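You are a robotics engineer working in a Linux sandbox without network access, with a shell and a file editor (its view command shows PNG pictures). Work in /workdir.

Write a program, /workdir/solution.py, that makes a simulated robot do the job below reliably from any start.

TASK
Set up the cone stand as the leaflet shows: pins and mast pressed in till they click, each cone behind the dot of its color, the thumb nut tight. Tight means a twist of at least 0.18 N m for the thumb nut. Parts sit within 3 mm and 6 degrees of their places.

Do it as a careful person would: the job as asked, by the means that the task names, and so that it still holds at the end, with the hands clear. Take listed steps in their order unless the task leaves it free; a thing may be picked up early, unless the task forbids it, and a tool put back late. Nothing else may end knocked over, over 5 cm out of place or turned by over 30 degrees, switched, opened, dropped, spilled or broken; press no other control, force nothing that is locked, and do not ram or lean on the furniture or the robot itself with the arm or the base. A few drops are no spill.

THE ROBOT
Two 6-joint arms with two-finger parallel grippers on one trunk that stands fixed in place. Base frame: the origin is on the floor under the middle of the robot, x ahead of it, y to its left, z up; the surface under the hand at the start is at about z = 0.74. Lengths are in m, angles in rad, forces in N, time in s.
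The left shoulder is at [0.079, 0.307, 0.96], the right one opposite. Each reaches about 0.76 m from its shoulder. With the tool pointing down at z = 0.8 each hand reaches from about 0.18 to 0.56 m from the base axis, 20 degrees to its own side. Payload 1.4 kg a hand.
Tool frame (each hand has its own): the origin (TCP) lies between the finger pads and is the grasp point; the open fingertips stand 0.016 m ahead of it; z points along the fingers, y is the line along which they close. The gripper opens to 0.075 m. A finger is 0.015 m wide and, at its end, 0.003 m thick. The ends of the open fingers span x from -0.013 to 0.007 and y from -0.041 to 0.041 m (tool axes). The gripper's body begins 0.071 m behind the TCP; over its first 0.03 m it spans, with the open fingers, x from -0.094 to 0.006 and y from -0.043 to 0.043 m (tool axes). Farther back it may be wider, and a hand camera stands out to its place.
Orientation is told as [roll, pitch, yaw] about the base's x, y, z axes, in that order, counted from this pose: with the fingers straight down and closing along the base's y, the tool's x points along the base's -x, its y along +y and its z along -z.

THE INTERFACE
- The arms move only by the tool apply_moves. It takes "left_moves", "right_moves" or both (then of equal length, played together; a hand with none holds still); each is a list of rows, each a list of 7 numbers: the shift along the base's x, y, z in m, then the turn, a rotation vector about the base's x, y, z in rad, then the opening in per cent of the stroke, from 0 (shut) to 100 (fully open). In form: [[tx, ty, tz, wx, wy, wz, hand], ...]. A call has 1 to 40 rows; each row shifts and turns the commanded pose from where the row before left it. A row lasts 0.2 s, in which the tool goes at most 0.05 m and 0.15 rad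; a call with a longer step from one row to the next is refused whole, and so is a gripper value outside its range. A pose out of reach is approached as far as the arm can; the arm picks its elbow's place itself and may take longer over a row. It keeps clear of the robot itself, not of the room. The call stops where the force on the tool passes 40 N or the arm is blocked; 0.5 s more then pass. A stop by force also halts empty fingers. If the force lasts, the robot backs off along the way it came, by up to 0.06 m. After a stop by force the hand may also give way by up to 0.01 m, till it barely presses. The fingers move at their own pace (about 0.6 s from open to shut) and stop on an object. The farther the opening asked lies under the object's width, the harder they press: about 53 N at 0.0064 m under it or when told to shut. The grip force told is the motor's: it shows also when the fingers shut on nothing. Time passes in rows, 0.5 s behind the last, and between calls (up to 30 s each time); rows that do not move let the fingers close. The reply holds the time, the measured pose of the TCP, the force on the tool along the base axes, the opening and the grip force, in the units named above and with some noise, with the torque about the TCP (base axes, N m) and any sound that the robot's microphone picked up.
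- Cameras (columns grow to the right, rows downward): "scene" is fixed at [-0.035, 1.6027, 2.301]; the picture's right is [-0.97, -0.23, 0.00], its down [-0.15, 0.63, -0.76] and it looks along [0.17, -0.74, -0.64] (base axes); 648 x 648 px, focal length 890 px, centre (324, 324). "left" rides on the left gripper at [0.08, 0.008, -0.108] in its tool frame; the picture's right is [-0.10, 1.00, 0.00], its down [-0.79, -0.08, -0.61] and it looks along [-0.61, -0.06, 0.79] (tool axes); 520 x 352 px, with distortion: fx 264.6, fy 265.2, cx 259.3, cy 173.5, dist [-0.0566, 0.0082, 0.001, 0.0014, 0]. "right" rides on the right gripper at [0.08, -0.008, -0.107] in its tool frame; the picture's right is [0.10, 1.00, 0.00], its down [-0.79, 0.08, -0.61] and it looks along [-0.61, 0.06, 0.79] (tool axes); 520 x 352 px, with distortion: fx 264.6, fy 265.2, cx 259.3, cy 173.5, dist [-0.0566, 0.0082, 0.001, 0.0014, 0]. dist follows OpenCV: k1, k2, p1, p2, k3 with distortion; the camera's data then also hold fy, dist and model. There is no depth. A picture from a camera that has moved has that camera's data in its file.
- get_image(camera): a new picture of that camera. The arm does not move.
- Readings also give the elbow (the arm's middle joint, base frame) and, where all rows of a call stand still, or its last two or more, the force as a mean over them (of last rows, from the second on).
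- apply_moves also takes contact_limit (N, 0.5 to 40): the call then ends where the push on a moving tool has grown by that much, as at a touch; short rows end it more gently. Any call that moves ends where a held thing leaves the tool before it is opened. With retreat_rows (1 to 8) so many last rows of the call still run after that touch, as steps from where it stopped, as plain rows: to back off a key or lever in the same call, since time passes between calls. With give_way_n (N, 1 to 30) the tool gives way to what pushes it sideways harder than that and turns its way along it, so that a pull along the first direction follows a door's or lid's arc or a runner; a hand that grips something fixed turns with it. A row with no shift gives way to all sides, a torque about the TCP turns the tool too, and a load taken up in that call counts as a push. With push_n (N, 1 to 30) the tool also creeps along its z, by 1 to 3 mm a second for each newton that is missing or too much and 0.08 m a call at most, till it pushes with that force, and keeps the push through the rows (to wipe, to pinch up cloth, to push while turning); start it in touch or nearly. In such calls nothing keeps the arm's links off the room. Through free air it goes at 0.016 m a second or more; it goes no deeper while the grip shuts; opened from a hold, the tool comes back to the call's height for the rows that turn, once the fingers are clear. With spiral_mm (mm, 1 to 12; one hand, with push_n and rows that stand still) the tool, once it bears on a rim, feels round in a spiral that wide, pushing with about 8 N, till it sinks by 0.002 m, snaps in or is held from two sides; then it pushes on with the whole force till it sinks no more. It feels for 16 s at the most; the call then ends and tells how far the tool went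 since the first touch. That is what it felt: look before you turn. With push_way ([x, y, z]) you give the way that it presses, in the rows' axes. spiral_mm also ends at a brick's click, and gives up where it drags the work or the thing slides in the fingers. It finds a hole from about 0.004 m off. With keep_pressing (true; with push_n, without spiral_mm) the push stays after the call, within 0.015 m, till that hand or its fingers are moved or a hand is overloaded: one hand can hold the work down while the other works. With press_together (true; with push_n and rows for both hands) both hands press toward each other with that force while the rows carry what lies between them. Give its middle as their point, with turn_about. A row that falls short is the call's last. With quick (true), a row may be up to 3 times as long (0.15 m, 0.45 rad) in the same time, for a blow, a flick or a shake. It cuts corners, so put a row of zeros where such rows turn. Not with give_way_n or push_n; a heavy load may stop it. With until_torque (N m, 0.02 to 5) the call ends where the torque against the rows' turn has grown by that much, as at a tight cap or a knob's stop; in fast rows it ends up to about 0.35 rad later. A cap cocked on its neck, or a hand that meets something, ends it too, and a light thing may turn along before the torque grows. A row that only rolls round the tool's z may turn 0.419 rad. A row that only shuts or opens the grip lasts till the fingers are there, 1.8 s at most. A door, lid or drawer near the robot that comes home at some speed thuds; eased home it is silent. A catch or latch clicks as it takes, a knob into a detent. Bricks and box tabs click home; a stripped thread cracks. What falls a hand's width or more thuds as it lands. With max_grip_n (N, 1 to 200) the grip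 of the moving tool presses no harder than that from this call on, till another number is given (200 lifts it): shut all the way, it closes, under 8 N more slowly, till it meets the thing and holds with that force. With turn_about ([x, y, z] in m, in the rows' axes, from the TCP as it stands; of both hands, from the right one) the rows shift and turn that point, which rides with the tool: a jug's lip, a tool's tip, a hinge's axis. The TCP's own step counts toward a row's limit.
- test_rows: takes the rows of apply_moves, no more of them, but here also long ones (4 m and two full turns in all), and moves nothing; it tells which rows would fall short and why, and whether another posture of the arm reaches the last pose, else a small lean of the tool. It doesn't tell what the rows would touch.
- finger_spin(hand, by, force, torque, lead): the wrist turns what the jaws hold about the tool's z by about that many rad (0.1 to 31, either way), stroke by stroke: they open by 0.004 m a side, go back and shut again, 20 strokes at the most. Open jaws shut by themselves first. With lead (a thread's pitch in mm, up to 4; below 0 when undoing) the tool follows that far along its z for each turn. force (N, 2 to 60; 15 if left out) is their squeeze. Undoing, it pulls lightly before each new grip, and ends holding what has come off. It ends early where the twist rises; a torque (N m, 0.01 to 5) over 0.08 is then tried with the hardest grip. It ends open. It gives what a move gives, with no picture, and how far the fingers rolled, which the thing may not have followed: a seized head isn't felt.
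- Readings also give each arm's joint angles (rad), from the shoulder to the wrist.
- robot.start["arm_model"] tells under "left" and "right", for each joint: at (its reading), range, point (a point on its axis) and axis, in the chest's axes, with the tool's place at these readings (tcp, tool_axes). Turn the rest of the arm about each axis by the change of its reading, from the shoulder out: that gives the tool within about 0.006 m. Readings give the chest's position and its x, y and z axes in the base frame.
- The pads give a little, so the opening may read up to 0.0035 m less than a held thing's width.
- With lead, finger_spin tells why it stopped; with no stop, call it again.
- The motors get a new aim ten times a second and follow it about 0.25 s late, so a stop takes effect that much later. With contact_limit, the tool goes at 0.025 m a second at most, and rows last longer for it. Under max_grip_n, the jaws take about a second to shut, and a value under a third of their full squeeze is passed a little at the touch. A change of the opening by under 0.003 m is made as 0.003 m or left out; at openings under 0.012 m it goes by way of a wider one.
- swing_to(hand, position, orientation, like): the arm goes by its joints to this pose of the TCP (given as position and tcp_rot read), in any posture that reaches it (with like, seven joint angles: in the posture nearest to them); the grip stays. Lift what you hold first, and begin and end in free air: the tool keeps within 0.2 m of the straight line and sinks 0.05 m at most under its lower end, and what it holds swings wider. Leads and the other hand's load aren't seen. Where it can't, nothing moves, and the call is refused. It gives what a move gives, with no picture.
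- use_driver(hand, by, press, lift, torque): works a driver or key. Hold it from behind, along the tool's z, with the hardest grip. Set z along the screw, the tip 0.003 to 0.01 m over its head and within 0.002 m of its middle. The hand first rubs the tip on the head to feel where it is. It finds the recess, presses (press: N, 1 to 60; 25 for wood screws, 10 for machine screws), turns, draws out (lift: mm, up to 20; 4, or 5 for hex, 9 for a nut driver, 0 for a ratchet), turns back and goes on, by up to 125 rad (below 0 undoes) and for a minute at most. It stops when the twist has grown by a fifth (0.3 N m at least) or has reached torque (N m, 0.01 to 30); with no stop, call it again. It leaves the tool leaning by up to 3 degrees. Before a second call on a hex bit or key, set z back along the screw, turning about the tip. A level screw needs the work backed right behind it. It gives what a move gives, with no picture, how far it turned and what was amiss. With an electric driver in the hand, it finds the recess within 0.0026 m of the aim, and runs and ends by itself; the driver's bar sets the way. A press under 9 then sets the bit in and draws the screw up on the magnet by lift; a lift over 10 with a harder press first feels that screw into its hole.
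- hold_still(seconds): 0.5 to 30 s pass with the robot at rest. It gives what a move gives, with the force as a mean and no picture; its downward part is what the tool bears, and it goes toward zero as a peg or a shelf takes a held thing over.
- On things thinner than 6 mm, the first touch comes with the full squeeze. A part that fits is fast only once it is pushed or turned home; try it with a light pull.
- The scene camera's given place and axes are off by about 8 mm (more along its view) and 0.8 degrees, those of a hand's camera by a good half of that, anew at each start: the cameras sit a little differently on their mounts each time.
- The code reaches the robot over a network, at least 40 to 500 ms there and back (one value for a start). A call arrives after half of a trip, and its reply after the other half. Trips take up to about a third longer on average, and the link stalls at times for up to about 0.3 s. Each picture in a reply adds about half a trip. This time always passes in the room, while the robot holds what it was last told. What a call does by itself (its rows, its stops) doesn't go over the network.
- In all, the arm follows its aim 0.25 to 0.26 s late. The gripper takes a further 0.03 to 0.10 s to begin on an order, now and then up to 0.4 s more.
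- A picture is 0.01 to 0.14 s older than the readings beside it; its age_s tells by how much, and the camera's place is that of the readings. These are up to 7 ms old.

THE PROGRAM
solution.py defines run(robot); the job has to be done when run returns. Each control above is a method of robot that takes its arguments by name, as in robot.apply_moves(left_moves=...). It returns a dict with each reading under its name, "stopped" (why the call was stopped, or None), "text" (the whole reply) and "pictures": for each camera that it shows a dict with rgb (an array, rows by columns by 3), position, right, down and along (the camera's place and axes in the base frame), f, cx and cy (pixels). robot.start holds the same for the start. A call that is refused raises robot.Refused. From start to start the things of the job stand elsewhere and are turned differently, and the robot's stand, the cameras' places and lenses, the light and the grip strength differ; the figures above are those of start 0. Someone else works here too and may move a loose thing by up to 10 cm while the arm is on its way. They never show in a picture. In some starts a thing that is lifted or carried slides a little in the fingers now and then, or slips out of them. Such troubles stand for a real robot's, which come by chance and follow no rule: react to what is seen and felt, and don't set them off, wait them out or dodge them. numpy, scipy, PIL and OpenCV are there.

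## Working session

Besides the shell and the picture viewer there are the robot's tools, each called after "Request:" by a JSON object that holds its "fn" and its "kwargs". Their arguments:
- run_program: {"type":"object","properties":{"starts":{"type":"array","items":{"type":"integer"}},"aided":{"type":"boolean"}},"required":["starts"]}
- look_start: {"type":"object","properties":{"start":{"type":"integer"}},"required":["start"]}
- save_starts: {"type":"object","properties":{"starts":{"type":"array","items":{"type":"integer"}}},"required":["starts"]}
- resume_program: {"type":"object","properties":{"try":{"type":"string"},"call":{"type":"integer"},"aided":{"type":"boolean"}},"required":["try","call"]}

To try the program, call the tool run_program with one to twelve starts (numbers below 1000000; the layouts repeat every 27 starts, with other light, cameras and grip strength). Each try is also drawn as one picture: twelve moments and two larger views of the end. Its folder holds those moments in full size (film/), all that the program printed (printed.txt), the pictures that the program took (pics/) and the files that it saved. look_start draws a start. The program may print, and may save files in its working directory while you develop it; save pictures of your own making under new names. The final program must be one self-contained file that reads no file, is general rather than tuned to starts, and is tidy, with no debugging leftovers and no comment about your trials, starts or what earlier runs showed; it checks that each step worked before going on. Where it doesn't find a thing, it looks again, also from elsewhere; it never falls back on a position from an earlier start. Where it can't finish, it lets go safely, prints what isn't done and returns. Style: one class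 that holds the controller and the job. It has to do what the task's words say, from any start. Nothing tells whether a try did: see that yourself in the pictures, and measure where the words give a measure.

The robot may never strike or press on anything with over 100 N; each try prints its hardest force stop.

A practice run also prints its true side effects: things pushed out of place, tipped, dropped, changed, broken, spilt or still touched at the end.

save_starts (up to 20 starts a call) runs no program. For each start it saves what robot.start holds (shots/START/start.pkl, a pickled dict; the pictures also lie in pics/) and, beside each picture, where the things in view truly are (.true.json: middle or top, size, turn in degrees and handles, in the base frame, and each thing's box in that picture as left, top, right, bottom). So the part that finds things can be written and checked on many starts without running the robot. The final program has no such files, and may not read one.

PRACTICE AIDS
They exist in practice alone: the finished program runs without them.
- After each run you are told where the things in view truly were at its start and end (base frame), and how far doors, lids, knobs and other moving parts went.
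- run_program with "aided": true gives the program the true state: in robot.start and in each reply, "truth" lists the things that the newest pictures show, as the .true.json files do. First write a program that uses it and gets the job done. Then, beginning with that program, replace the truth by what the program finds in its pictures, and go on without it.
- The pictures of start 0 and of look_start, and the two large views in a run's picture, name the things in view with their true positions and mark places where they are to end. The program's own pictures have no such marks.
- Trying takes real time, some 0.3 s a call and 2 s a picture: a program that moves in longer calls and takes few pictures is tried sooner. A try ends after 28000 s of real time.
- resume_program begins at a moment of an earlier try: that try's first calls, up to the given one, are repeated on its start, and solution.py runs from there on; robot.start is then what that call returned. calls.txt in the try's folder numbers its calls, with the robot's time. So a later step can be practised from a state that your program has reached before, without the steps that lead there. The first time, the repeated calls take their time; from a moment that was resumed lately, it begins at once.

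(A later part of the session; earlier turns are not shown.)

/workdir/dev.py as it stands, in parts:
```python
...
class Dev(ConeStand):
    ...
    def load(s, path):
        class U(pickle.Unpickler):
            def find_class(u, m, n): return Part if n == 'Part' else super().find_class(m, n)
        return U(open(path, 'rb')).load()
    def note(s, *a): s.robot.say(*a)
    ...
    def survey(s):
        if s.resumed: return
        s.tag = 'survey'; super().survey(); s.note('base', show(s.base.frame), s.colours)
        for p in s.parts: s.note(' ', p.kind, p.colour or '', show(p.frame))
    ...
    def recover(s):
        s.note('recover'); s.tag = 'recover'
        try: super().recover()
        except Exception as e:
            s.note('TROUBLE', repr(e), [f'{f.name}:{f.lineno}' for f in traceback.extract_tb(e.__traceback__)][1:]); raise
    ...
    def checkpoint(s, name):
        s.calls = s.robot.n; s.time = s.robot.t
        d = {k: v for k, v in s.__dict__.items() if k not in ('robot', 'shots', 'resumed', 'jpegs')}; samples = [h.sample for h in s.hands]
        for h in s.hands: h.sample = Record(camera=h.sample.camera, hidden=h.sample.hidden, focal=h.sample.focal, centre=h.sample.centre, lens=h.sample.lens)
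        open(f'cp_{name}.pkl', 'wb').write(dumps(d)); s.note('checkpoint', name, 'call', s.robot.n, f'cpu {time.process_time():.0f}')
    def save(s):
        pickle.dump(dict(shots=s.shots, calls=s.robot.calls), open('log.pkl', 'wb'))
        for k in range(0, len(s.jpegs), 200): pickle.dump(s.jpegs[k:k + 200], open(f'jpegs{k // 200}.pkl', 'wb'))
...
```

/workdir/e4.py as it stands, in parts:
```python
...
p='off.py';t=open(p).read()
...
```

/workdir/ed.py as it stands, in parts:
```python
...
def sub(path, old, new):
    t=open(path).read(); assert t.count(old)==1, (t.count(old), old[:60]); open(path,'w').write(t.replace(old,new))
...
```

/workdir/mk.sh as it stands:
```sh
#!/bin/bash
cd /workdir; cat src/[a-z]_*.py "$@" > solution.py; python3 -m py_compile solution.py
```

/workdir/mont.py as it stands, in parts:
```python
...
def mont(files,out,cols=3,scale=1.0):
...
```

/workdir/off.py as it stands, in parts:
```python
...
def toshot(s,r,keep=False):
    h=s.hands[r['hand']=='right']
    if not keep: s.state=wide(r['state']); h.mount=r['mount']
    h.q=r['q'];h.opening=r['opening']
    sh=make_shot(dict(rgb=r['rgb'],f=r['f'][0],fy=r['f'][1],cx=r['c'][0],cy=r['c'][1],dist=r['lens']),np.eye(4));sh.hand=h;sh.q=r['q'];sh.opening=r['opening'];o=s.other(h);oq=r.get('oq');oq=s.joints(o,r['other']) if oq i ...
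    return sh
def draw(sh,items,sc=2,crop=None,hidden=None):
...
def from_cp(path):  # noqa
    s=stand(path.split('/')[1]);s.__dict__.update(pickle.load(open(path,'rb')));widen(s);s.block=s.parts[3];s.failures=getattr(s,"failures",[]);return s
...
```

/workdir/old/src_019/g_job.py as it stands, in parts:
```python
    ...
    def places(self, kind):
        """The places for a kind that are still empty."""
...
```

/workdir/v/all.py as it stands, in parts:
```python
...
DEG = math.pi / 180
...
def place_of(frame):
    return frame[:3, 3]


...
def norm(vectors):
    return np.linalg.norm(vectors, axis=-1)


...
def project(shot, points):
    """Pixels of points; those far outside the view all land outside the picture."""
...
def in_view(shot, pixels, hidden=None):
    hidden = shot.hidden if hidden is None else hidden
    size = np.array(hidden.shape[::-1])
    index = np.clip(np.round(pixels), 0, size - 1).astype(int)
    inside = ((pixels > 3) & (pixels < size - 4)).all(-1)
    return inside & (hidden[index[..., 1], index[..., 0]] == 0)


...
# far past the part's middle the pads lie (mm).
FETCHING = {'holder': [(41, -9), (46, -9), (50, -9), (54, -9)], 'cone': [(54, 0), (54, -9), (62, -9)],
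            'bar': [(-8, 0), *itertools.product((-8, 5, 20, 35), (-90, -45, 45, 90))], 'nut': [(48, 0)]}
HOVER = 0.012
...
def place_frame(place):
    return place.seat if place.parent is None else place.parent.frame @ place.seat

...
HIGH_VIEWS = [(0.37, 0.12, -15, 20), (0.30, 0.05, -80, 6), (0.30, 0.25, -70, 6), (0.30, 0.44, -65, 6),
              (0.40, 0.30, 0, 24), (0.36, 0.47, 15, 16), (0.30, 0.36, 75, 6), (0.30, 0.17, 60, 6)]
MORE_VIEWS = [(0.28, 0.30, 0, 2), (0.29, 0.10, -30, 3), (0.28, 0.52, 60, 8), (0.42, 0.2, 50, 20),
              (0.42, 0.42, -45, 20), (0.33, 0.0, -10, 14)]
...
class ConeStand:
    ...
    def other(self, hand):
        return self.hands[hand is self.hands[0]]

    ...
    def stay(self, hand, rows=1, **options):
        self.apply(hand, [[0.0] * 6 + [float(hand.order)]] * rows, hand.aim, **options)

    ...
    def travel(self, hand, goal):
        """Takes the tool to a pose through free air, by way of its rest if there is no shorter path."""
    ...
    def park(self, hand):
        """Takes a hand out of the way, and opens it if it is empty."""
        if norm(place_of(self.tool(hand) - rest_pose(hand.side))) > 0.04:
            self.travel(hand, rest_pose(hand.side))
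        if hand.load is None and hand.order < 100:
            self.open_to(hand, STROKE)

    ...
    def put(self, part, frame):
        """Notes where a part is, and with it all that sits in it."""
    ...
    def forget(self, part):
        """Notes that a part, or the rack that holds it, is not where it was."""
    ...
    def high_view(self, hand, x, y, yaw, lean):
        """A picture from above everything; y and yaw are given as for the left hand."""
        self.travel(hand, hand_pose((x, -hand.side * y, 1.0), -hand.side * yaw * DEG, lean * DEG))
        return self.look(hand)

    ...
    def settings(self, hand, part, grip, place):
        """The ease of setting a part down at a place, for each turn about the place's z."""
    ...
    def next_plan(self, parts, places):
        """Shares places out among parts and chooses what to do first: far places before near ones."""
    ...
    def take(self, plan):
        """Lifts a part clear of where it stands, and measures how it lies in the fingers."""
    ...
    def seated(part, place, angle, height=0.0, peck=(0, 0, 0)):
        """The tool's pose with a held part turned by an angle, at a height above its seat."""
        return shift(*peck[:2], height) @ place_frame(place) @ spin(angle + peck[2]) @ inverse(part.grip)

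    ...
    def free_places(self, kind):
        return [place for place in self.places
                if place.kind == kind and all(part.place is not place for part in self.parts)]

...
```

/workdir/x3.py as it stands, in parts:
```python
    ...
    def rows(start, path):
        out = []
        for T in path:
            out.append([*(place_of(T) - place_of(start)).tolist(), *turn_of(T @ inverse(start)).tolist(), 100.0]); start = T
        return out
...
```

```bash
cd /workdir; grep -B3 -A1 "held thing left" runs/0[23]*/log.txt | grep -v -e stroke -e swing | cut -c1-200 | sed 's/runs.//; s/.log.txt//; s/; the commanded.*//' | tail -70
```

```text
027_start14-[139 t214]   shut 12.1
027_start14-[141 t216] measure mast [1.0] marks 0/0 grip [ 1.3  1.5 -0.   0.8 -1.3  0.3]
027_start14-[141 t216] DELIVER mast base [487.4 -88.7 761. ] yaw 2.7 tilt 0.0
027_start14:[142 t220]    >> heard: thud, thud, thud, thud | stopped in row 14 (left hand): the held thing left the tool
027_start14-[142 t220] TROUBLE RuntimeError('the mast has left the fingers') ['fit_next:2094', 'deliver:2242', 'deliver:1805', 'travel:1174', 'follow:1068', 'check_hold:2105']
--
028_start0:[342 t646]    >> stopped in row 4 (right hand): the held thing left the tool
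--
028_start0:[386 t731]    >> stopped in row 11 (right hand): the held thing left the tool
--
028_start0:[419 t792]    >> stopped in row 11 (right hand): the held thing left the tool
--
028_start1:[330 t694]    >> stopped in row 7 (right hand): the held thing left the tool
--
028_start1:[357 t744]    >> stopped in row 8 (right hand): the held thing left the tool
--
028_start1:[386 t796]    >> stopped in row 13 (right hand): the held thing left the tool
--
031_start36-[559 t1009]   shut 21.7
031_start36-[561 t1010] measure bar [0.95] marks 0/0 grip [-0.3  2.1  0.6  1.5  2.5  0.3]
031_start36-[561 t1010] DELIVER bar None [268.  -4. 740.] yaw 0.0 tilt 0.0
031_start36:[562 t1014]    >> stopped in row 5 (right hand): the held thing left the tool
031_start36-[562 t1014] TROUBLE RuntimeError('the bar has left the fingers') ['fit_next:2311', 'deliver:2460', 'deliver:1979', 'travel:1203', 'follow:1091', 'check_hold:2322']
--
031_start38:[679 t1208]    >> stopped in row 3 (left hand): the held thing left the tool
--
031_start39-[562 t1129]   shut 21.7
031_start39-[564 t1131]    wide [0.43] [0.61] [ -0.5   1.  -15.6   3.8  -0.4   0.4]
031_start39-[564 t1131] measure bar [0.61] marks 0/0 grip [  0.8  -0.5 -17.9   5.8   0.2   0.6]
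031_start39:[565 t1134]    >> stopped in row 1 (right hand): the held thing left the tool
031_start39-[565 t1134] TROUBLE RuntimeError('the bar has left the fingers') ['fit_next:2304', 'take:1934', 'slide:1101', 'follow:1091', 'check_hold:2322']
--
031_start39:[757 t1562]    >> stopped in row 6 (right hand): the held thing left the tool
--
031_start39:[789 t1626]    >> stopped in row 6 (right hand): the held thing left the tool
--
031_start39:[821 t1689]    >> stopped in row 6 (right hand): the held thing left the tool
--
031_start39:[854 t1752]    >> stopped in row 6 (right hand): the held thing left the tool
--
031_start44-[75 t145]   shut 21.8
031_start44-[77 t147] measure bar [0.88] marks 194/206 grip [-1.6 -0.8 -0.8 -0.3  1.5  0.5]
031_start44-[77 t147] DELIVER bar None [ 352. -400.  748.] yaw 0.0 tilt 0.0
031_start44:[78 t150]    >> stopped in row 3 (right hand): the held thing left the tool
031_start44-[78 t150] TROUBLE RuntimeError('the bar has left the fingers') ['fit_next:2295', 'bring_base_near:2226', 'deliver:2460', 'deliver:1979', 'travel:1203', 'follow:1091', 'check_h
--
031_start44-[452 t802]   lookouts [array([-181.1,  226.5,  135. ])] 1.09
031_start44-[452 t802]   lookouts [array([-270.1,  105.6,  135. ])] 1.08
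031_start44-[452 t802]   lookouts [array([ 57.1, 284.3, 135. ])] 1.09
031_start44:[453 t808]    >> stopped in row 4 (right hand): the held thing left the tool
031_start44-[453 t808] TROUBLE RuntimeError('the cone has left the fingers') ['fit_next:2311', 'deliver:2460', 'deliver:1979', 'travel:1203', 'follow:1091', 'check_hold:2322']
--
031_start44-[508 t895]   lookouts [array([-275.6,   90.3,  135. ])] 1.06
031_start44-[508 t895]   lookouts [array([ 90.3, 275.6, 135. ])] 1.01
031_start44-[508 t895]   lookouts [array([ 90.3, 275.6, 135. ])] 1.0
031_start44:[509 t902]    >> stopped in row 12 (right hand): the held thing left the tool
031_start44:[509 t902] TROUBLE RuntimeError('the right arm was stopped (stopped in row 12 (right hand): the held thing left the tool
031_start44-[509 t902] recover
--
032_start110-[360 t724]   shut 45.6
032_start110-[362 t725] measure cone [0.92] marks 0/0 grip [-0.6  3.4 -0.7  3.   0.1  0.7]
032_start110-[362 t725] DELIVER cone base [404.2 169.6 764.5] yaw 6.0 tilt 0.0
032_start110:[363 t730]    >> stopped in row 5 (right hand): the held thing left the tool
032_start110-[363 t730] TROUBLE RuntimeError('the cone has left the fingers') ['fit_next:2332', 'deliver:2481', 'deliver:1988', 'travel:1209', 'follow:1097', 'check_hold:2343']
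--
032_start130-[374 t790]   fit sight holder 0.77 d [ 1.6 -0.7  0.6] z 745.7 tilt 10.6
032_start130-[376 t792]   fit sight holder 0.74 d [-2.1 -2.2  3. ] z 748.8 tilt 1.1
032_start130-[377 t794]   shut 43.2
032_start130:[378 t796]    >> stopped in row 2 (left hand): the held thing left the tool
032_start130-[378 t796] TROUBLE RuntimeError('the holder has left the fingers') ['fit_next:2325', 'take:1937', 'slide:1107', 'follow:1097', 'check_hold:2343']
```

```bash
cd /workdir; grep -h "wide" -A1 runs/03[012]*/log.txt | grep measure | awk '{s=$0; sub(/.*grip \[/,"",s); split(s,a," "); z=a[3]+0; if (z<-4||z>4) print}' | cut -c1-150 | head -40; cat shots.py mont.py
```

```text
[250 t435] measure pin [0.45, 0.85] marks 533/654 grip [-4.9 -9.2  4.1 -5.7  3.3  0.3]
[273 t471] measure pin [0.59, 0.93] marks 610/661 grip [ -5.7 -10.3   4.6  -5.9   3.    0. ]
[519 t888] measure cone [0.82] marks 0/0 grip [ 1.8  5.5  4.6  1.2 -0.6  0.2]
[400 t718] measure mast [0.91] marks 0/0 grip [ -5.6   0.7 -13.8   0.3   3.5   0.2]
[451 t823] measure holder [0.96] marks 0/0 grip [-3.   1.5 -5.6 -1.9  6.3 -0.5]
[764 t1342] measure nut [1.0, 0.78] marks 684/796 grip [-0.8  6.9 -4.1 -6.4  2.3 -0.2]
[500 t825] measure holder [0.84] marks 0/0 grip [ 0.  -1.  -5.5 -0.3  0.2 -0.5]
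[600 t978] measure cone [0.6, 0.89] marks 272/379 grip [ 1.   0.8 -8.1 -1.8  0.8  0.8]
[294 t545] measure holder [0.72] marks 0/0 grip [-0.8  2.3  4.9  0.4  0.8  0.4]
[451 t831] measure cone [0.87, 0.85] marks 318/405 grip [-1.2 -1.8 -8.  -2.   1.   0.3]
[564 t1131] measure bar [0.61] marks 0/0 grip [  0.8  -0.5 -17.9   5.8   0.2   0.6]
[635 t1096] measure mast [0.98] marks 0/0 grip [-11.2   0.3  -8.7   0.2   5.   -0.1]
[482 t899] measure cone [0.89] marks 13/24 grip [-1.8  0.6  4.7  0.4 -0.2  0.3]
[328 t699] measure holder [0.69] marks 23/37 grip [ 0.5 13.6 -4.4 23.2 -1.1 -0.7]
[332 t716] measure holder [0.65, 0.78] marks 442/608 grip [ -0.5  -5.8   6.5 -19.1   0.9   0.6]
[606 t1086] measure bar [0.88] marks 85/85 grip [ 1.1  0.  -6.9  0.6  1.3 -1.5]
[270 t482] measure holder [0.98] marks 127/151 grip [-5.1 -0.4 -6.3 -2.7  1.3 -1.4]
[618 t1173] measure nut [0.88] marks 598/696 grip [-2.9 -7.3  5.3  2.6 -1.1 -0. ]
[439 t875] measure cone [0.78, 0.86] marks 315/425 grip [-0.9 -0.5 -4.3 -0.2 -0.  -0.4]
[223 t465] measure pin [0.81] marks 0/0 grip [-2.6  0.4  5.  -0.  -3.9  0. ]
[370 t782] measure holder [0.93] marks 0/0 grip [-1.7 -1.1 -4.4 11.2 -7.2  0.7]
import sys,pickle,cv2,numpy as np
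from mont import mont
class Lazy(dict):
    def __missing__(s,k):
        if k!='rgb': raise KeyError(k)
        return (cv2.imread(s['path']) if s['path'] else cv2.imdecode(s['jpg'],1))[...,::-1].copy()
def load(run): 
    L=pickle.load(open(f'runs/{run}/log.pkl','rb'))
    for s in L['shots']:
        if 'png' in s: s['rgb']=cv2.imdecode(s['png'],1)
    import glob,os
    fs=sorted([f for f in glob.glob(f'runs/{run}/pics/*.png') if not os.path.basename(f).startswith('000')],key=lambda f:int(os.path.basename(f).split('_')[0]))
    fs+=[None]*len(L['shots'])
    J=sum([pickle.load(open(f,'rb')) for f in sorted(glob.glob(f'runs/{run}/jpegs*.pkl'))],[])+[None]*len(fs)
    L['shots']=[Lazy(s,run=run,path=f,jpg=j) for s,f,j in zip(L['shots'],fs,J)]
    return L
if __name__=='__main__':
    L=load(sys.argv[1])['shots'];sel=eval('np.r_['+sys.argv[2]+']') if len(sys.argv)>2 else range(len(L))
    cols=int(sys.argv[3]) if len(sys.argv)>3 else 3;sc=float(sys.argv[4]) if len(sys.argv)>4 else 1
    crop=eval(sys.argv[5]) if len(sys.argv)>5 else None
    ims=[]
    for i in sel:
        if i>=len(L): break
        s=L[i];m=s['rgb'][...,::-1]
        if crop: m=m[crop[1]:crop[3],crop[0]:crop[2]]
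        m=cv2.resize(m,None,fx=sc,fy=sc,interpolation=cv2.INTER_CUBIC);cv2.putText(m,f"{i} c{s['n']} {s['hand'][0]} {s['tag']}",(4,m.shape[0]-6),0,.5,(0,255,255),1);ims.append(m)
    mont(ims,'v/a.png',cols);print(len(L))
import sys,glob,cv2,numpy as np
def mont(files,out,cols=3,scale=1.0):
    ims=[]
    for f in files:
        m=cv2.imread(f) if isinstance(f,str) else f
        if isinstance(f,str):
            m=cv2.resize(m,(int(520*scale),int(352*scale)),interpolation=cv2.INTER_CUBIC)
            cv2.putText(m,f.split('/')[-1],(4,m.shape[0]-6),0,.5,(0,255,255),1)
        ims.append(m)
    while len(ims)%cols: ims.append(ims[0]*0)
    cv2.imwrite(out,np.vstack([np.hstack(ims[i:i+cols]) for i in range(0,len(ims),cols)]))
if __name__=='__main__': mont(sys.argv[4:],sys.argv[1],int(sys.argv[2]),float(sys.argv[3]))
```

```bash
cd /workdir; cat ed.py; cat > e19.py <<'EOF'
from ed import *
sub(C,"""FETCHING = {'holder': [(41, -9), (46, -9), (50, -9), (54, -9)], 'cone': [(54, 0), (54, -9), (62, -9)],
            'bar': [(-8, 0), *itertools.product((-8, 5, 20, 35), (-90, -45, 45, 90))], 'nut': [(48, 0)]}""",
"""BACKWARD = [(lean, 0) for lean in (-10, -18, -26, -34)]
FETCHING = {'holder': BACKWARD + [(41, -9), (46, -9), (50, -9), (54, -9)], 'cone': BACKWARD + [(54, 0), (54, -9), (62, -9)],
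            'bar': [(-8, 0), *itertools.product((-8, 5, 20, 35), (-90, -45, 45, 90))], 'nut': BACKWARD + [(48, 0)]}""")
EOF
python3 e19.py
cat > x7.py <<'EOF'

# drop experiment: parts are let go on their way, then the table is photographed
def run(robot):
    s = Dev(robot); rng = np.random.default_rng(int(abs(robot.start['left_position'][0]) * 1e4) + int(robot.start['pictures']['left']['rgb'][::50, ::50].sum()))
    try:
        s.survey(); s.checkpoint('00_start')
        for kind in ('cone', 'cone', 'pin', 'pin', 'mast', 'bar'):
            try:
                if kind == 'bar': s.mast.parent = None; s.put(s.mast, place_frame(s.places[0]))
                parts = [p for p in s.parts if p.kind == kind and p.frame is not None]; part = parts[rng.integers(len(parts))]
                place = [q for q in s.free_places(kind) if q.colour == part.colour]; place = place[rng.integers(len(place))]
                plan = s.next_plan([part], [place])
                if plan.ease == 0: s.note('no plan', kind); continue
                s.take(plan); hand = plan.hand; angle = max((e := s.settings(hand, part, part.grip, place)), key=e.get) * DEG
                def apply(hand, rows, aim, **o):
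                    k = int(rng.uniform(0.05, 0.75) * len(rows)); s.note('DROP', kind, k, len(rows)); hand.order = 100.0; hand.load = part.hand = None; s.forget(part); del s.apply
                    return s.apply(hand, rows[:k] + [r[:6] + [100.0] for r in rows[k:]], aim, **o)
                s.apply = apply
                s.travel(hand, s.seated(part, place, angle, place.entry + 0.035))
                s.stay(hand, 5); s.park(hand)
            except RuntimeError as e:
                s.note('TROUBLE', repr(e)); s.__dict__.pop('apply', None)
                try: s.recover()
                except RuntimeError: pass
        s.mast.frame = None; s.tag = 'search'; s.checkpoint('01_fallen')
        for hand in s.hands:
            s.park(s.other(hand))
            for view in HIGH_VIEWS + MORE_VIEWS: s.high_view(hand, *view)
        s.park(hand); s.checkpoint('02_seen')
    except Exception as e: print('CRASH', repr(e)); s.note('CRASH', traceback.format_exc())
    finally: s.save()
EOF
./mk.sh dev.py x7.py
```

```text
import re
def sub(path, old, new):
    t=open(path).read(); assert t.count(old)==1, (t.count(old), old[:60]); open(path,'w').write(t.replace(old,new))
def method(path, name, new):
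    """replace a def (method or function) up to the next def/comment at the same indentation"""
    t=open(path).read(); m=re.search(r'^( *)(@staticmethod\n *)?def '+name+r'\(', t, re.M); ind=m.group(1)
    e=re.compile(r'\n\n+(?= {0,%d}\S)'%len(ind)).search(t, m.end()); end=e.start() if e else len(t.rstrip('\n'))
    if not new: end=e.end()
    open(path,'w').write(t[:m.start()]+new.strip('\n')+t[end:])
A,B,C,D,E_,F,G=['src/'+n+'.py' for n in 'a_geo b_vis c_parts d_ctl e_see f_plan g_job'.split()]
```

Request:
{"fn": "run_program", "kwargs": {"starts": [1,3,5,7,8,10,13,14], "aided": true}}

```text
start 1: the program ran to its end; ended at 328 s after 181 calls; force stops 0; side effects: none; picture: runs/033_start1/film.png
truly, at the start (base frame, m): cone stand base middle [0.493, -0.142, 0.762], turned -87.0 degrees; cone holder middle [0.348, 0.267, 0.763], turned 160.0 degrees; yellow thread cone middle [0.57, -0.498, 0.791], turned 94.0 degrees; cone holder middle [0.628, 0.099, 0.759], turned -57.0 degrees; green thread cone middle [0.464, -0.377, 0.791], turned -89.0 degrees; cone holder middle [0.447, 0.268, 0.763], turned -83.0 degrees; red thread cone middle [0.455, -0.512, 0.791], turned -89.0 degrees; cone holder middle [0.358, 0.037, 0.761], turned -32.0 degrees; blue thread cone middle [0.546, -0.377, 0.791], turned -3.0 degrees; thread guide bar middle [0.37, -0.453, 0.756], turned -89.0 degrees; spool pin middle [0.499, 0.268, 0.793], turned -92.0 degrees; spool pin middle [0.497, 0.208, 0.793], turned -92.0 degrees; spool pin middle [0.494, 0.148, 0.793], turned -92.0 degrees; spool pin middle [0.492, 0.088, 0.793], turned -92.0 degrees; square mast middle [0.577, 0.205, 0.843], turned -92.0 degrees; thumb nut middle [0.568, 0.105, 0.755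], turned -92.0 degrees
truly, at the end (base frame, m): cone stand base middle [0.493, -0.142, 0.762], turned -87.0 degrees; cone holder middle [0.348, 0.266, 0.763], turned 160.0 degrees; yellow thread cone middle [0.57, -0.498, 0.791], turned 94.0 degrees; cone holder middle [0.628, 0.099, 0.759], turned -57.0 degrees; green thread cone middle [0.493, -0.343, 0.771], turned 23.0 degrees; cone holder middle [0.447, 0.268, 0.763], turned -83.0 degrees; red thread cone middle [0.509, -0.452, 0.791], turned -91.0 degrees; cone holder middle [0.358, 0.037, 0.761], turned -32.0 degrees; blue thread cone middle [0.546, -0.377, 0.791], turned -3.0 degrees; thread guide bar middle [0.37, -0.453, 0.756], turned -89.0 degrees; spool pin middle [0.499, 0.268, 0.793], turned -92.0 degrees; spool pin middle [0.554, 0.101, 0.754], turned 173.0 degrees; spool pin middle [0.459, 0.03, 0.746], turned -98.0 degrees; spool pin middle [0.492, 0.088, 0.793], turned -92.0 degrees; square mast middle [0.577, 0.205, 0.843], turned -92.0 degrees; thumb nut middle [0.573, 0.104, 0.755], turned -96.0 degrees

start 3: the program ran to its end; ended at 374 s after 210 calls; force stops 0; side effects: none; picture: runs/033_start3/film.png
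truly, at the start (base frame, m): cone stand base middle [0.406, -0.08, 0.762], turned -90.0 degrees; cone holder middle [0.299, 0.412, 0.76], turned 101.0 degrees; yellow thread cone middle [0.44, -0.485, 0.791], turned 39.0 degrees; cone holder middle [0.378, 0.391, 0.761], turned -92.0 degrees; green thread cone middle [0.372, -0.339, 0.791], turned -20.0 degrees; cone holder middle [0.26, 0.312, 0.763], turned -64.0 degrees; red thread cone middle [0.35, -0.456, 0.791], turned -90.0 degrees; cone holder middle [0.242, -0.029, 0.755], turned -20.0 degrees; blue thread cone middle [0.461, -0.333, 0.791], turned -23.0 degrees; thread guide bar middle [0.328, -0.249, 0.752], turned -180.0 degrees; spool pin middle [0.41, 0.333, 0.793], turned -99.0 degrees; spool pin middle [0.401, 0.273, 0.793], turned -99.0 degrees; spool pin middle [0.392, 0.214, 0.793], turned -99.0 degrees; spool pin middle [0.383, 0.155, 0.793], turned -99.0 degrees; square mast middle [0.48, 0.261, 0.843], turned -99.0 degrees; thumb nut middle [0.474, 0.145, 0.755], turned 129.0 degrees
truly, at the end (base frame, m): cone stand base middle [0.406, -0.08, 0.762], turned -90.0 degrees; cone holder middle [0.299, 0.412, 0.76], turned 101.0 degrees; yellow thread cone middle [0.521, -0.32, 0.787], turned 101.0 degrees; cone holder middle [0.378, 0.391, 0.761], turned -92.0 degrees; green thread cone middle [0.297, -0.377, 0.791], turned -21.0 degrees; cone holder middle [0.26, 0.312, 0.763], turned -64.0 degrees; red thread cone middle [0.35, -0.455, 0.791], turned -90.0 degrees; cone holder middle [0.242, -0.029, 0.755], turned -20.0 degrees; blue thread cone middle [0.457, -0.334, 0.791], turned -25.0 degrees; thread guide bar middle [0.328, -0.249, 0.752], turned -180.0 degrees; spool pin middle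 [0.41, 0.333, 0.793], turned -99.0 degrees; spool pin middle [0.453, 0.107, 0.754], turned 12.0 degrees; spool pin middle [0.392, 0.214, 0.793], turned -99.0 degrees; spool pin middle [0.422, 0.137, 0.768], turned -114.0 degrees; square mast middle [0.504, 0.031, 0.75], turned -77.0 degrees; thumb nut middle [0.474, 0.145, 0.755], turned 129.0 degrees

start 5: the program ran to its end; ended at 444 s after 211 calls; force stops 0; side effects: cs pin1 on the floor; picture: runs/033_start5/film.png
truly, at the start (base frame, m): cone stand base middle [0.417, -0.026, 0.762], turned -93.0 degrees; cone holder middle [0.285, 0.28, 0.763], turned 42.0 degrees; yellow thread cone middle [0.436, -0.424, 0.791], turned -92.0 degrees; cone holder middle [0.277, 0.204, 0.763], turned -177.0 degrees; green thread cone middle [0.35, -0.277, 0.791], turned -92.0 degrees; cone holder middle [0.218, 0.396, 0.76], turned -2.0 degrees; red thread cone middle [0.336, -0.411, 0.791], turned -92.0 degrees; cone holder middle [0.63, 0.249, 0.755], turned -13.0 degrees; blue thread cone middle [0.462, -0.247, 0.791], turned -155.0 degrees; thread guide bar middle [0.238, -0.242, 0.756], turned -91.0 degrees; spool pin middle [0.386, 0.375, 0.793], turned -90.0 degrees; spool pin middle [0.386, 0.315, 0.793], turned -90.0 degrees; spool pin middle [0.386, 0.255, 0.793], turned -90.0 degrees; spool pin middle [0.386, 0.195, 0.793], turned -90.0 degrees; square mast middle [0.466, 0.315, 0.843], turned -90.0 degrees; thumb nut middle [0.451, 0.202, 0.755], turned 150.0 degrees
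truly, at the end (base frame, m): cone stand base middle [0.417, -0.026, 0.762], turned -93.0 degrees; cone holder middle [0.285, 0.28, 0.763], turned 42.0 degrees; yellow thread cone middle [0.436, -0.424, 0.791], turned -92.0 degrees; cone holder middle [0.277, 0.204, 0.763], turned -177.0 degrees; green thread cone middle [0.393, -0.129, 0.804], turned -68.0 degrees; cone holder middle [0.218, 0.396, 0.76], turned -2.0 degrees; red thread cone middle [0.336, -0.411, 0.791], turned -92.0 degrees; cone holder middle [0.63, 0.249, 0.755], turned -13.0 degrees; blue thread cone middle [0.447, -0.201, 0.788], turned -148.0 degrees; thread guide bar middle [0.445, -0.138, 0.769], turned -125.0 degrees; spool pin middle [0.399, 0.396, 0.77], turned 95.0 degrees; spool pin middle [0.386, 0.255, 0.793], turned -90.0 degrees; spool pin middle [0.386, 0.195, 0.793], turned -90.0 degrees; square mast middle [0.538, 0.007, 0.746], turned 15.0 degrees; thumb nut middle [0.451, 0.202, 0.755], turned 150.0 degrees; cone stand thread parts board middle [0.353, -0.352, 0.744], turned -92.0 degrees

start 7: the program ran to its end; ended at 363 s after 202 calls; force stops 0; side effects: none; picture: runs/033_start7/film.png
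truly, at the start (base frame, m): cone stand base middle [0.456, -0.13, 0.762], turned -90.0 degrees; cone holder middle [0.325, 0.361, 0.755], turned -109.0 degrees; yellow thread cone middle [0.482, -0.488, 0.791], turned -174.0 degrees; cone holder middle [0.481, 0.42, 0.755], turned 42.0 degrees; green thread cone middle [0.421, -0.363, 0.791], turned -95.0 degrees; cone holder middle [0.303, -0.203, 0.755], turned -109.0 degrees; red thread cone middle [0.4, -0.497, 0.791], turned -95.0 degrees; cone holder middle [0.293, 0.061, 0.763], turned 45.0 degrees; blue thread cone middle [0.514, -0.339, 0.791], turned -38.0 degrees; thread guide bar middle [0.309, -0.442, 0.756], turned 83.0 degrees; spool pin middle [0.436, 0.275, 0.793], turned -90.0 degrees; spool pin middle [0.436, 0.215, 0.793], turned -90.0 degrees; spool pin middle [0.436, 0.155, 0.793], turned -90.0 degrees; spool pin middle [0.436, 0.095, 0.793], turned -90.0 degrees; square mast middle [0.516, 0.215, 0.843], turned -90.0 degrees; thumb nut middle [0.501, 0.124, 0.755], turned -172.0 degrees
truly, at the end (base frame, m): cone stand base middle [0.456, -0.13, 0.762], turned -90.0 degrees; cone holder middle [0.325, 0.361, 0.755], turned -109.0 degrees; yellow thread cone middle [0.482, -0.488, 0.791], turned -174.0 degrees; cone holder middle [0.481, 0.42, 0.755], turned 42.0 degrees; green thread cone middle [0.417, -0.359, 0.791], turned -93.0 degrees; cone holder middle [0.303, -0.203, 0.755], turned -109.0 degrees; red thread cone middle [0.484, -0.27, 0.784], turned -1.0 degrees; blue thread cone middle [0.517, -0.341, 0.791], turned -38.0 degrees; thread guide bar middle [0.341, -0.455, 0.756], turned 82.0 degrees; spool pin middle [0.496, 0.055, 0.761], turned -86.0 degrees; spool pin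 middle [0.436, 0.215, 0.793], turned -90.0 degrees; spool pin middle [0.436, 0.155, 0.793], turned -90.0 degrees; spool pin middle [0.49, 0.065, 0.754], turned -52.0 degrees; square mast middle [0.516, 0.215, 0.843], turned -90.0 degrees; thumb nut middle [0.501, 0.124, 0.755], turned -172.0 degrees; cone stand thread parts board middle [0.42, -0.438, 0.744], turned -95.0 degrees

start 8: the program ran to its end; ended at 398 s after 222 calls; force stops 0; side effects: cs bar is still touched; picture: runs/033_start8/film.png
truly, at the start (base frame, m): cone stand base middle [0.453, 0.02, 0.762], turned -96.0 degrees; cone holder middle [0.239, 0.456, 0.755], turned -132.0 degrees; yellow thread cone middle [0.55, -0.351, 0.791], turned 128.0 degrees; cone holder middle [0.345, 0.546, 0.755], turned -70.0 degrees; green thread cone middle [0.443, -0.219, 0.791], turned -87.0 degrees; cone holder middle [0.595, 0.255, 0.755], turned -62.0 degrees; red thread cone middle [0.44, -0.355, 0.791], turned -87.0 degrees; cone holder middle [0.329, 0.344, 0.763], turned 109.0 degrees; blue thread cone middle [0.534, -0.183, 0.791], turned -171.0 degrees; thread guide bar middle [0.327, -0.308, 0.756], turned 110.0 degrees; spool pin middle [0.436, 0.425, 0.793], turned -90.0 degrees; spool pin middle [0.436, 0.365, 0.793], turned -90.0 degrees; spool pin middle [0.436, 0.305, 0.793], turned -90.0 degrees; spool pin middle [0.436, 0.245, 0.793], turned -90.0 degrees; square mast middle [0.516, 0.365, 0.843], turned -90.0 degrees; thumb nut middle [0.511, 0.265, 0.755], turned -90.0 degrees
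truly, at the end (base frame, m): cone stand base middle [0.453, 0.02, 0.762], turned -96.0 degrees; yellow thread cone middle [0.56, -0.27, 0.791], turned 137.0 degrees; green thread cone middle [0.443, -0.219, 0.791], turned -87.0 degrees; cone holder middle [0.595, 0.255, 0.755], turned -62.0 degrees; red thread cone middle [0.464, -0.303, 0.791], turned -78.0 degrees; cone holder middle [0.329, 0.344, 0.763], turned 109.0 degrees; blue thread cone middle [0.534, -0.183, 0.791], turned -171.0 degrees; thread guide bar middle [0.239, -0.452, 1.018], turned 146.0 degrees; spool pin middle [0.512, 0.182, 0.746], turned -80.0 degrees; spool pin middle [0.436, 0.365, 0.793], turned -90.0 degrees; spool pin middle [0.436, 0.305, 0.793], turned -90.0 degrees; spool pin middle [0.458, 0.139, 0.767], turned -171.0 degrees; square mast middle [0.563, 0.106, 0.746], turned 57.0 degrees; thumb nut middle [0.511, 0.265, 0.755], turned -90.0 degrees; cone stand pin parts board middle [0.416, 0.335, 0.759], turned -90.0 degrees; cone stand thread parts board middle [0.452, -0.294, 0.744], turned -87.0 degrees

start 10: the program ran to its end; ended at 404 s after 210 calls; force stops 0; side effects: none; picture: runs/033_start10/film.png
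truly, at the start (base frame, m): cone stand base middle [0.414, 0.006, 0.762], turned -89.0 degrees; cone holder middle [0.236, 0.521, 0.755], turned 116.0 degrees; yellow thread cone middle [0.454, -0.371, 0.791], turned -91.0 degrees; cone holder middle [0.23, 0.077, 0.755], turned 36.0 degrees; green thread cone middle [0.348, -0.215, 0.791], turned 114.0 degrees; cone holder middle [0.281, 0.219, 0.763], turned -179.0 degrees; red thread cone middle [0.354, -0.359, 0.791], turned -91.0 degrees; cone holder middle [0.358, 0.541, 0.755], turned 16.0 degrees; blue thread cone middle [0.479, -0.205, 0.791], turned 26.0 degrees; thread guide bar middle [0.234, -0.098, 0.753], turned 106.0 degrees; spool pin middle [0.402, 0.416, 0.793], turned -89.0 degrees; spool pin middle [0.403, 0.356, 0.793], turned -89.0 degrees; spool pin middle [0.404, 0.296, 0.793], turned -89.0 degrees; spool pin middle [0.405, 0.236, 0.793], turned -89.0 degrees; square mast middle [0.483, 0.358, 0.843], turned -89.0 degrees; thumb nut middle [0.48, 0.258, 0.755], turned -89.0 degrees
truly, at the end (base frame, m): cone stand base middle [0.414, 0.006, 0.762], turned -89.0 degrees; cone holder middle [0.236, 0.521, 0.755], turned 116.0 degrees; yellow thread cone middle [0.454, -0.371, 0.791], turned -91.0 degrees; cone holder middle [0.23, 0.077, 0.755], turned 36.0 degrees; green thread cone middle [0.348, -0.215, 0.791], turned 114.0 degrees; cone holder middle [0.28, 0.219, 0.763], turned -179.0 degrees; red thread cone middle [0.354, -0.359, 0.791], turned -91.0 degrees; cone holder middle [0.358, 0.541, 0.755], turned 16.0 degrees; blue thread cone middle [0.44, -0.286, 0.791], turned 24.0 degrees; thread guide bar middle [0.396, -0.022, 0.769], turned 86.0 degrees; spool pin middle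 [0.402, 0.416, 0.793], turned -89.0 degrees; spool pin middle [0.428, 0.252, 0.754], turned 5.0 degrees; spool pin middle [0.466, 0.276, 0.754], turned 162.0 degrees; spool pin middle [0.405, 0.236, 0.793], turned -89.0 degrees; square mast middle [0.504, 0.132, 0.75], turned 91.0 degrees; thumb nut middle [0.481, 0.257, 0.755], turned -90.0 degrees

start 13: the program ran to its end; ended at 382 s after 212 calls; force stops 0; side effects: cs mast is still touched; picture: runs/033_start13/film.png
truly, at the start (base frame, m): cone stand base middle [0.551, -0.037, 0.762], turned -90.0 degrees; cone holder middle [0.527, 0.444, 0.76], turned -133.0 degrees; yellow thread cone middle [0.601, -0.415, 0.791], turned -90.0 degrees; cone holder middle [0.36, 0.337, 0.759], turned 109.0 degrees; green thread cone middle [0.511, -0.27, 0.791], turned -90.0 degrees; cone holder middle [0.667, 0.273, 0.759], turned -87.0 degrees; red thread cone middle [0.501, -0.405, 0.791], turned -90.0 degrees; cone holder middle [0.418, -0.113, 0.755], turned 131.0 degrees; blue thread cone middle [0.608, -0.275, 0.791], turned 167.0 degrees; thread guide bar middle [0.359, -0.323, 0.748], turned 89.0 degrees; spool pin middle [0.548, 0.379, 0.793], turned -101.0 degrees; spool pin middle [0.537, 0.32, 0.793], turned -101.0 degrees; spool pin middle [0.526, 0.261, 0.793], turned -101.0 degrees; spool pin middle [0.515, 0.202, 0.793], turned -101.0 degrees; square mast middle [0.616, 0.305, 0.843], turned -101.0 degrees; thumb nut middle [0.592, 0.208, 0.755], turned -101.0 degrees
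truly, at the end (base frame, m): cone stand base middle [0.551, -0.037, 0.762], turned -90.0 degrees; cone holder middle [0.527, 0.444, 0.76], turned -133.0 degrees; yellow thread cone middle [0.601, -0.415, 0.791], turned -90.0 degrees; cone holder middle [0.36, 0.337, 0.759], turned 109.0 degrees; green thread cone middle [0.555, -0.149, 0.804], turned -76.0 degrees; cone holder middle [0.667, 0.273, 0.759], turned -87.0 degrees; red thread cone middle [0.501, -0.405, 0.791], turned -90.0 degrees; cone holder middle [0.418, -0.113, 0.755], turned 131.0 degrees; blue thread cone middle [0.598, -0.262, 0.791], turned 170.0 degrees; thread guide bar middle [0.359, -0.323, 0.748], turned 89.0 degrees; spool pin middle [0.406, -0.025, 0.746], turned 177.0 degrees; spool pin middle [0.537, 0.32, 0.793], turned -101.0 degrees; spool pin middle [0.57, -0.039, 0.767], turned -3.0 degrees; spool pin middle [0.515, 0.202, 0.793], turned -101.0 degrees; square mast middle [0.221, 0.44, 0.987], turned -55.0 degrees; thumb nut middle [0.592, 0.208, 0.755], turned -101.0 degrees

start 14: the program ran to its end; ended at 281 s after 168 calls; force stops 0; side effects: none; picture: runs/033_start14/film.png
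truly, at the start (base frame, m): cone stand base middle [0.557, -0.089, 0.762], turned -87.0 degrees; cone holder middle [0.435, 0.278, 0.763], turned -113.0 degrees; yellow thread cone middle [0.622, -0.458, 0.791], turned 79.0 degrees; cone holder middle [0.411, 0.058, 0.755], turned 44.0 degrees; green thread cone middle [0.526, -0.326, 0.791], turned -89.0 degrees; cone holder middle [0.491, 0.462, 0.755], turned 84.0 degrees; red thread cone middle [0.52, -0.461, 0.791], turned -89.0 degrees; cone holder middle [0.392, -0.111, 0.755], turned -146.0 degrees; blue thread cone middle [0.62, -0.301, 0.791], turned 125.0 degrees; thread guide bar middle [0.379, -0.337, 0.753], turned -76.0 degrees; spool pin middle [0.536, 0.325, 0.793], turned -90.0 degrees; spool pin middle [0.536, 0.265, 0.793], turned -90.0 degrees; spool pin middle [0.536, 0.205, 0.793], turned -90.0 degrees; spool pin middle [0.536, 0.145, 0.793], turned -90.0 degrees; square mast middle [0.616, 0.265, 0.843], turned -90.0 degrees; thumb nut middle [0.595, 0.17, 0.755], turned -30.0 degrees
truly, at the end (base frame, m): cone stand base middle [0.557, -0.089, 0.762], turned -87.0 degrees; cone holder middle [0.435, 0.278, 0.763], turned -113.0 degrees; yellow thread cone middle [0.622, -0.458, 0.791], turned 79.0 degrees; cone holder middle [0.411, 0.058, 0.755], turned 44.0 degrees; green thread cone middle [0.526, -0.326, 0.791], turned -89.0 degrees; cone holder middle [0.491, 0.462, 0.755], turned 84.0 degrees; red thread cone middle [0.587, -0.393, 0.791], turned -90.0 degrees; cone holder middle [0.392, -0.111, 0.755], turned -146.0 degrees; blue thread cone middle [0.62, -0.301, 0.791], turned 125.0 degrees; thread guide bar middle [0.379, -0.337, 0.753], turned -76.0 degrees; spool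 pin middle [0.536, 0.325, 0.793], turned -90.0 degrees; spool pin middle [0.536, 0.265, 0.793], turned -90.0 degrees; spool pin middle [0.685, 0.246, 0.749], turned -101.0 degrees; spool pin middle [0.536, 0.145, 0.793], turned -90.0 degrees; square mast middle [0.616, 0.265, 0.843], turned -90.0 degrees; thumb nut middle [0.595, 0.17, 0.755], turned -30.0 degrees
```

```bash
cd /workdir
grep -h -e TROUBLE -e "no plan" -e CRASH runs/033*/log.txt | cut -c1-150; cat > t49.py <<'EOF'
from off import *
ims=[]
for run in sorted(glob.glob('runs/033_*')):
    run=run[5:];L=load(run)['shots'];s=from_cp(f'runs/{run}/cp_02_seen.pkl');R=[r for r in L if r['tag'].endswith('search')]
    T={}
    for r in R:
        for t in r['truth']: T[t['name'],tuple(np.round(t['centre'][:2],2))]=t
    for t in T.values():
        if t['tilt']>20:
            print(run,t['name'],t['centre'],t['yaw'],t['tilt'],t['size'])
            best=None
            for r in R:
                sh=toshot(s,r,True);px=project(sh,np.array(t['centre']));
                if in_view(sh,px+np.array([[0,0],[40,40],[-40,-40],[40,-40],[-40,40]])).all():
                    d=norm(place_of(sh.camera)-t['centre'])
                    if best is None or d<best[0]: best=d,sh,px
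            if best:
                m=draw(best[1],[],1.5,(*best[2],75));cv2.putText(m,run[9:]+' '+t['name'].split()[-1],(4,16),0,.5,(0,255,255),1);ims.append(m)
mont(ims,'v/a.png',6)
EOF
python3 t49.py
```

```text
[69 t132] TROUBLE RuntimeError('the cone has been moved')
[123 t230] no plan mast
[123 t230] no plan bar
[82 t167] TROUBLE RuntimeError('the cone has been moved')
[146 t258] TROUBLE RuntimeError("a pose is out of the left arm's reach")
[153 t273] no plan bar
[73 t126] TROUBLE RuntimeError('the cone has been moved')
[86 t146] TROUBLE RuntimeError('the cone has been moved')
[94 t160] no plan pin
[110 t188] no plan mast
[110 t188] no plan bar
[144 t264] TROUBLE RuntimeError('the cone has been moved')
[92 t163] TROUBLE RuntimeError('the right arm was stopped (stopped in row 4 (right hand): the held thing left the tool; the commanded pose is now the 
[130 t234] no plan mast
[158 t283] TROUBLE RuntimeError("a pose is out of the right arm's reach")
033_start1 green thread cone [0.493, -0.343, 0.771] 23.0 95 [0.055, 0.055, 0.086]
033_start1 spool pin [0.554, 0.101, 0.754] 173.0 90 [0.012, 0.012, 0.082]
033_start1 spool pin [0.459, 0.03, 0.746] -98.0 90 [0.012, 0.012, 0.082]
033_start10 spool pin [0.428, 0.252, 0.754] 5.0 90 [0.012, 0.012, 0.082]
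033_start10 spool pin [0.466, 0.276, 0.754] 162.0 90 [0.012, 0.012, 0.082]
033_start10 square mast [0.504, 0.132, 0.75] 91.0 93 [0.012, 0.012, 0.19]
033_start13 spool pin [0.406, -0.025, 0.746] 177.0 90 [0.012, 0.012, 0.082]
033_start13 spool pin [0.57, -0.039, 0.767] -3.0 90 [0.012, 0.012, 0.082]
033_start13 square mast [0.353, 0.123, 0.956] -105.0 29 [0.012, 0.012, 0.19]
033_start13 square mast [0.297, 0.076, 0.961] -169.0 44 [0.012, 0.012, 0.19]
033_start13 square mast [0.287, 0.275, 0.961] -160.0 44 [0.012, 0.012, 0.19]
033_start13 square mast [0.289, 0.465, 0.964] -155.0 43 [0.012, 0.012, 0.19]
033_start13 square mast [0.382, 0.301, 0.954] -90.0 25 [0.012, 0.012, 0.19]
033_start13 square mast [0.338, 0.464, 0.959] -75.0 33 [0.012, 0.012, 0.19]
033_start13 square mast [0.29, 0.332, 0.964] -14.0 43 [0.012, 0.012, 0.19]
033_start13 square mast [0.287, 0.142, 0.963] -30.0 43 [0.012, 0.012, 0.19]
033_start13 square mast [0.248, 0.298, 0.965] -90.0 47 [0.012, 0.012, 0.19]
033_start13 square mast [0.263, 0.114, 0.963] -119.0 46 [0.012, 0.012, 0.19]
033_start13 square mast [0.264, 0.497, 0.961] -30.0 42 [0.012, 0.012, 0.19]
033_start13 square mast [0.404, 0.184, 0.959] -40.0 30 [0.012, 0.012, 0.19]
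033_start13 square mast [0.41, 0.434, 0.96] -135.0 29 [0.012, 0.012, 0.19]
033_start13 square mast [0.302, 0.005, 0.956] -100.0 36 [0.012, 0.012, 0.19]
033_start13 square mast [0.221, 0.44, 0.987] -55.0 29 [0.012, 0.012, 0.19]
033_start14 spool pin [0.685, 0.246, 0.749] -101.0 94 [0.012, 0.012, 0.082]
033_start3 thread guide bar [0.328, -0.249, 0.752] -180.0 23 [0.244, 0.022, 0.016]
033_start3 spool pin [0.453, 0.107, 0.754] 12.0 90 [0.012, 0.012, 0.082]
033_start3 spool pin [0.422, 0.137, 0.768] -114.0 94 [0.012, 0.012, 0.082]
033_start3 square mast [0.504, 0.031, 0.75] -77.0 93 [0.012, 0.012, 0.19]
033_start5 thread guide bar [0.445, -0.138, 0.769] -125.0 180 [0.244, 0.022, 0.016]
033_start5 spool pin [0.399, 0.396, 0.77] 95.0 90 [0.012, 0.012, 0.082]
033_start5 spool pin [0.234, -0.201, 0.006] 36.0 90 [0.012, 0.012, 0.082]
033_start5 square mast [0.538, 0.007, 0.746] 15.0 90 [0.012, 0.012, 0.19]
033_start7 red thread cone [0.484, -0.27, 0.784] -1.0 95 [0.055, 0.055, 0.086]
033_start7 spool pin [0.496, 0.055, 0.761] -86.0 114 [0.012, 0.012, 0.082]
033_start7 spool pin [0.49, 0.065, 0.754] -52.0 90 [0.012, 0.012, 0.082]
033_start8 spool pin [0.512, 0.182, 0.746] -80.0 90 [0.012, 0.012, 0.082]
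033_start8 spool pin [0.458, 0.139, 0.767] -171.0 90 [0.012, 0.012, 0.082]
033_start8 square mast [0.563, 0.106, 0.746] 57.0 90 [0.012, 0.012, 0.19]
033_start8 thread guide bar [0.301, -0.053, 0.988] -100.0 29 [0.244, 0.022, 0.016]
033_start8 thread guide bar [0.301, -0.25, 0.992] -110.0 28 [0.244, 0.022, 0.016]
033_start8 thread guide bar [0.299, -0.446, 0.985] -115.0 28 [0.244, 0.022, 0.016]
033_start8 thread guide bar [0.301, -0.359, 0.99] 105.0 29 [0.244, 0.022, 0.016]
033_start8 thread guide bar [0.3, -0.166, 0.989] 120.0 28 [0.244, 0.022, 0.016]
033_start8 thread guide bar [0.275, -0.3, 0.987] -180.0 32 [0.244, 0.022, 0.016]
033_start8 thread guide bar [0.29, -0.103, 0.988] -150.0 31 [0.244, 0.022, 0.016]
033_start8 thread guide bar [0.278, -0.518, 0.985] 121.0 27 [0.244, 0.022, 0.016]
033_start8 thread guide bar [0.326, 0.0, 0.99] -169.0 21 [0.244, 0.022, 0.016]
```

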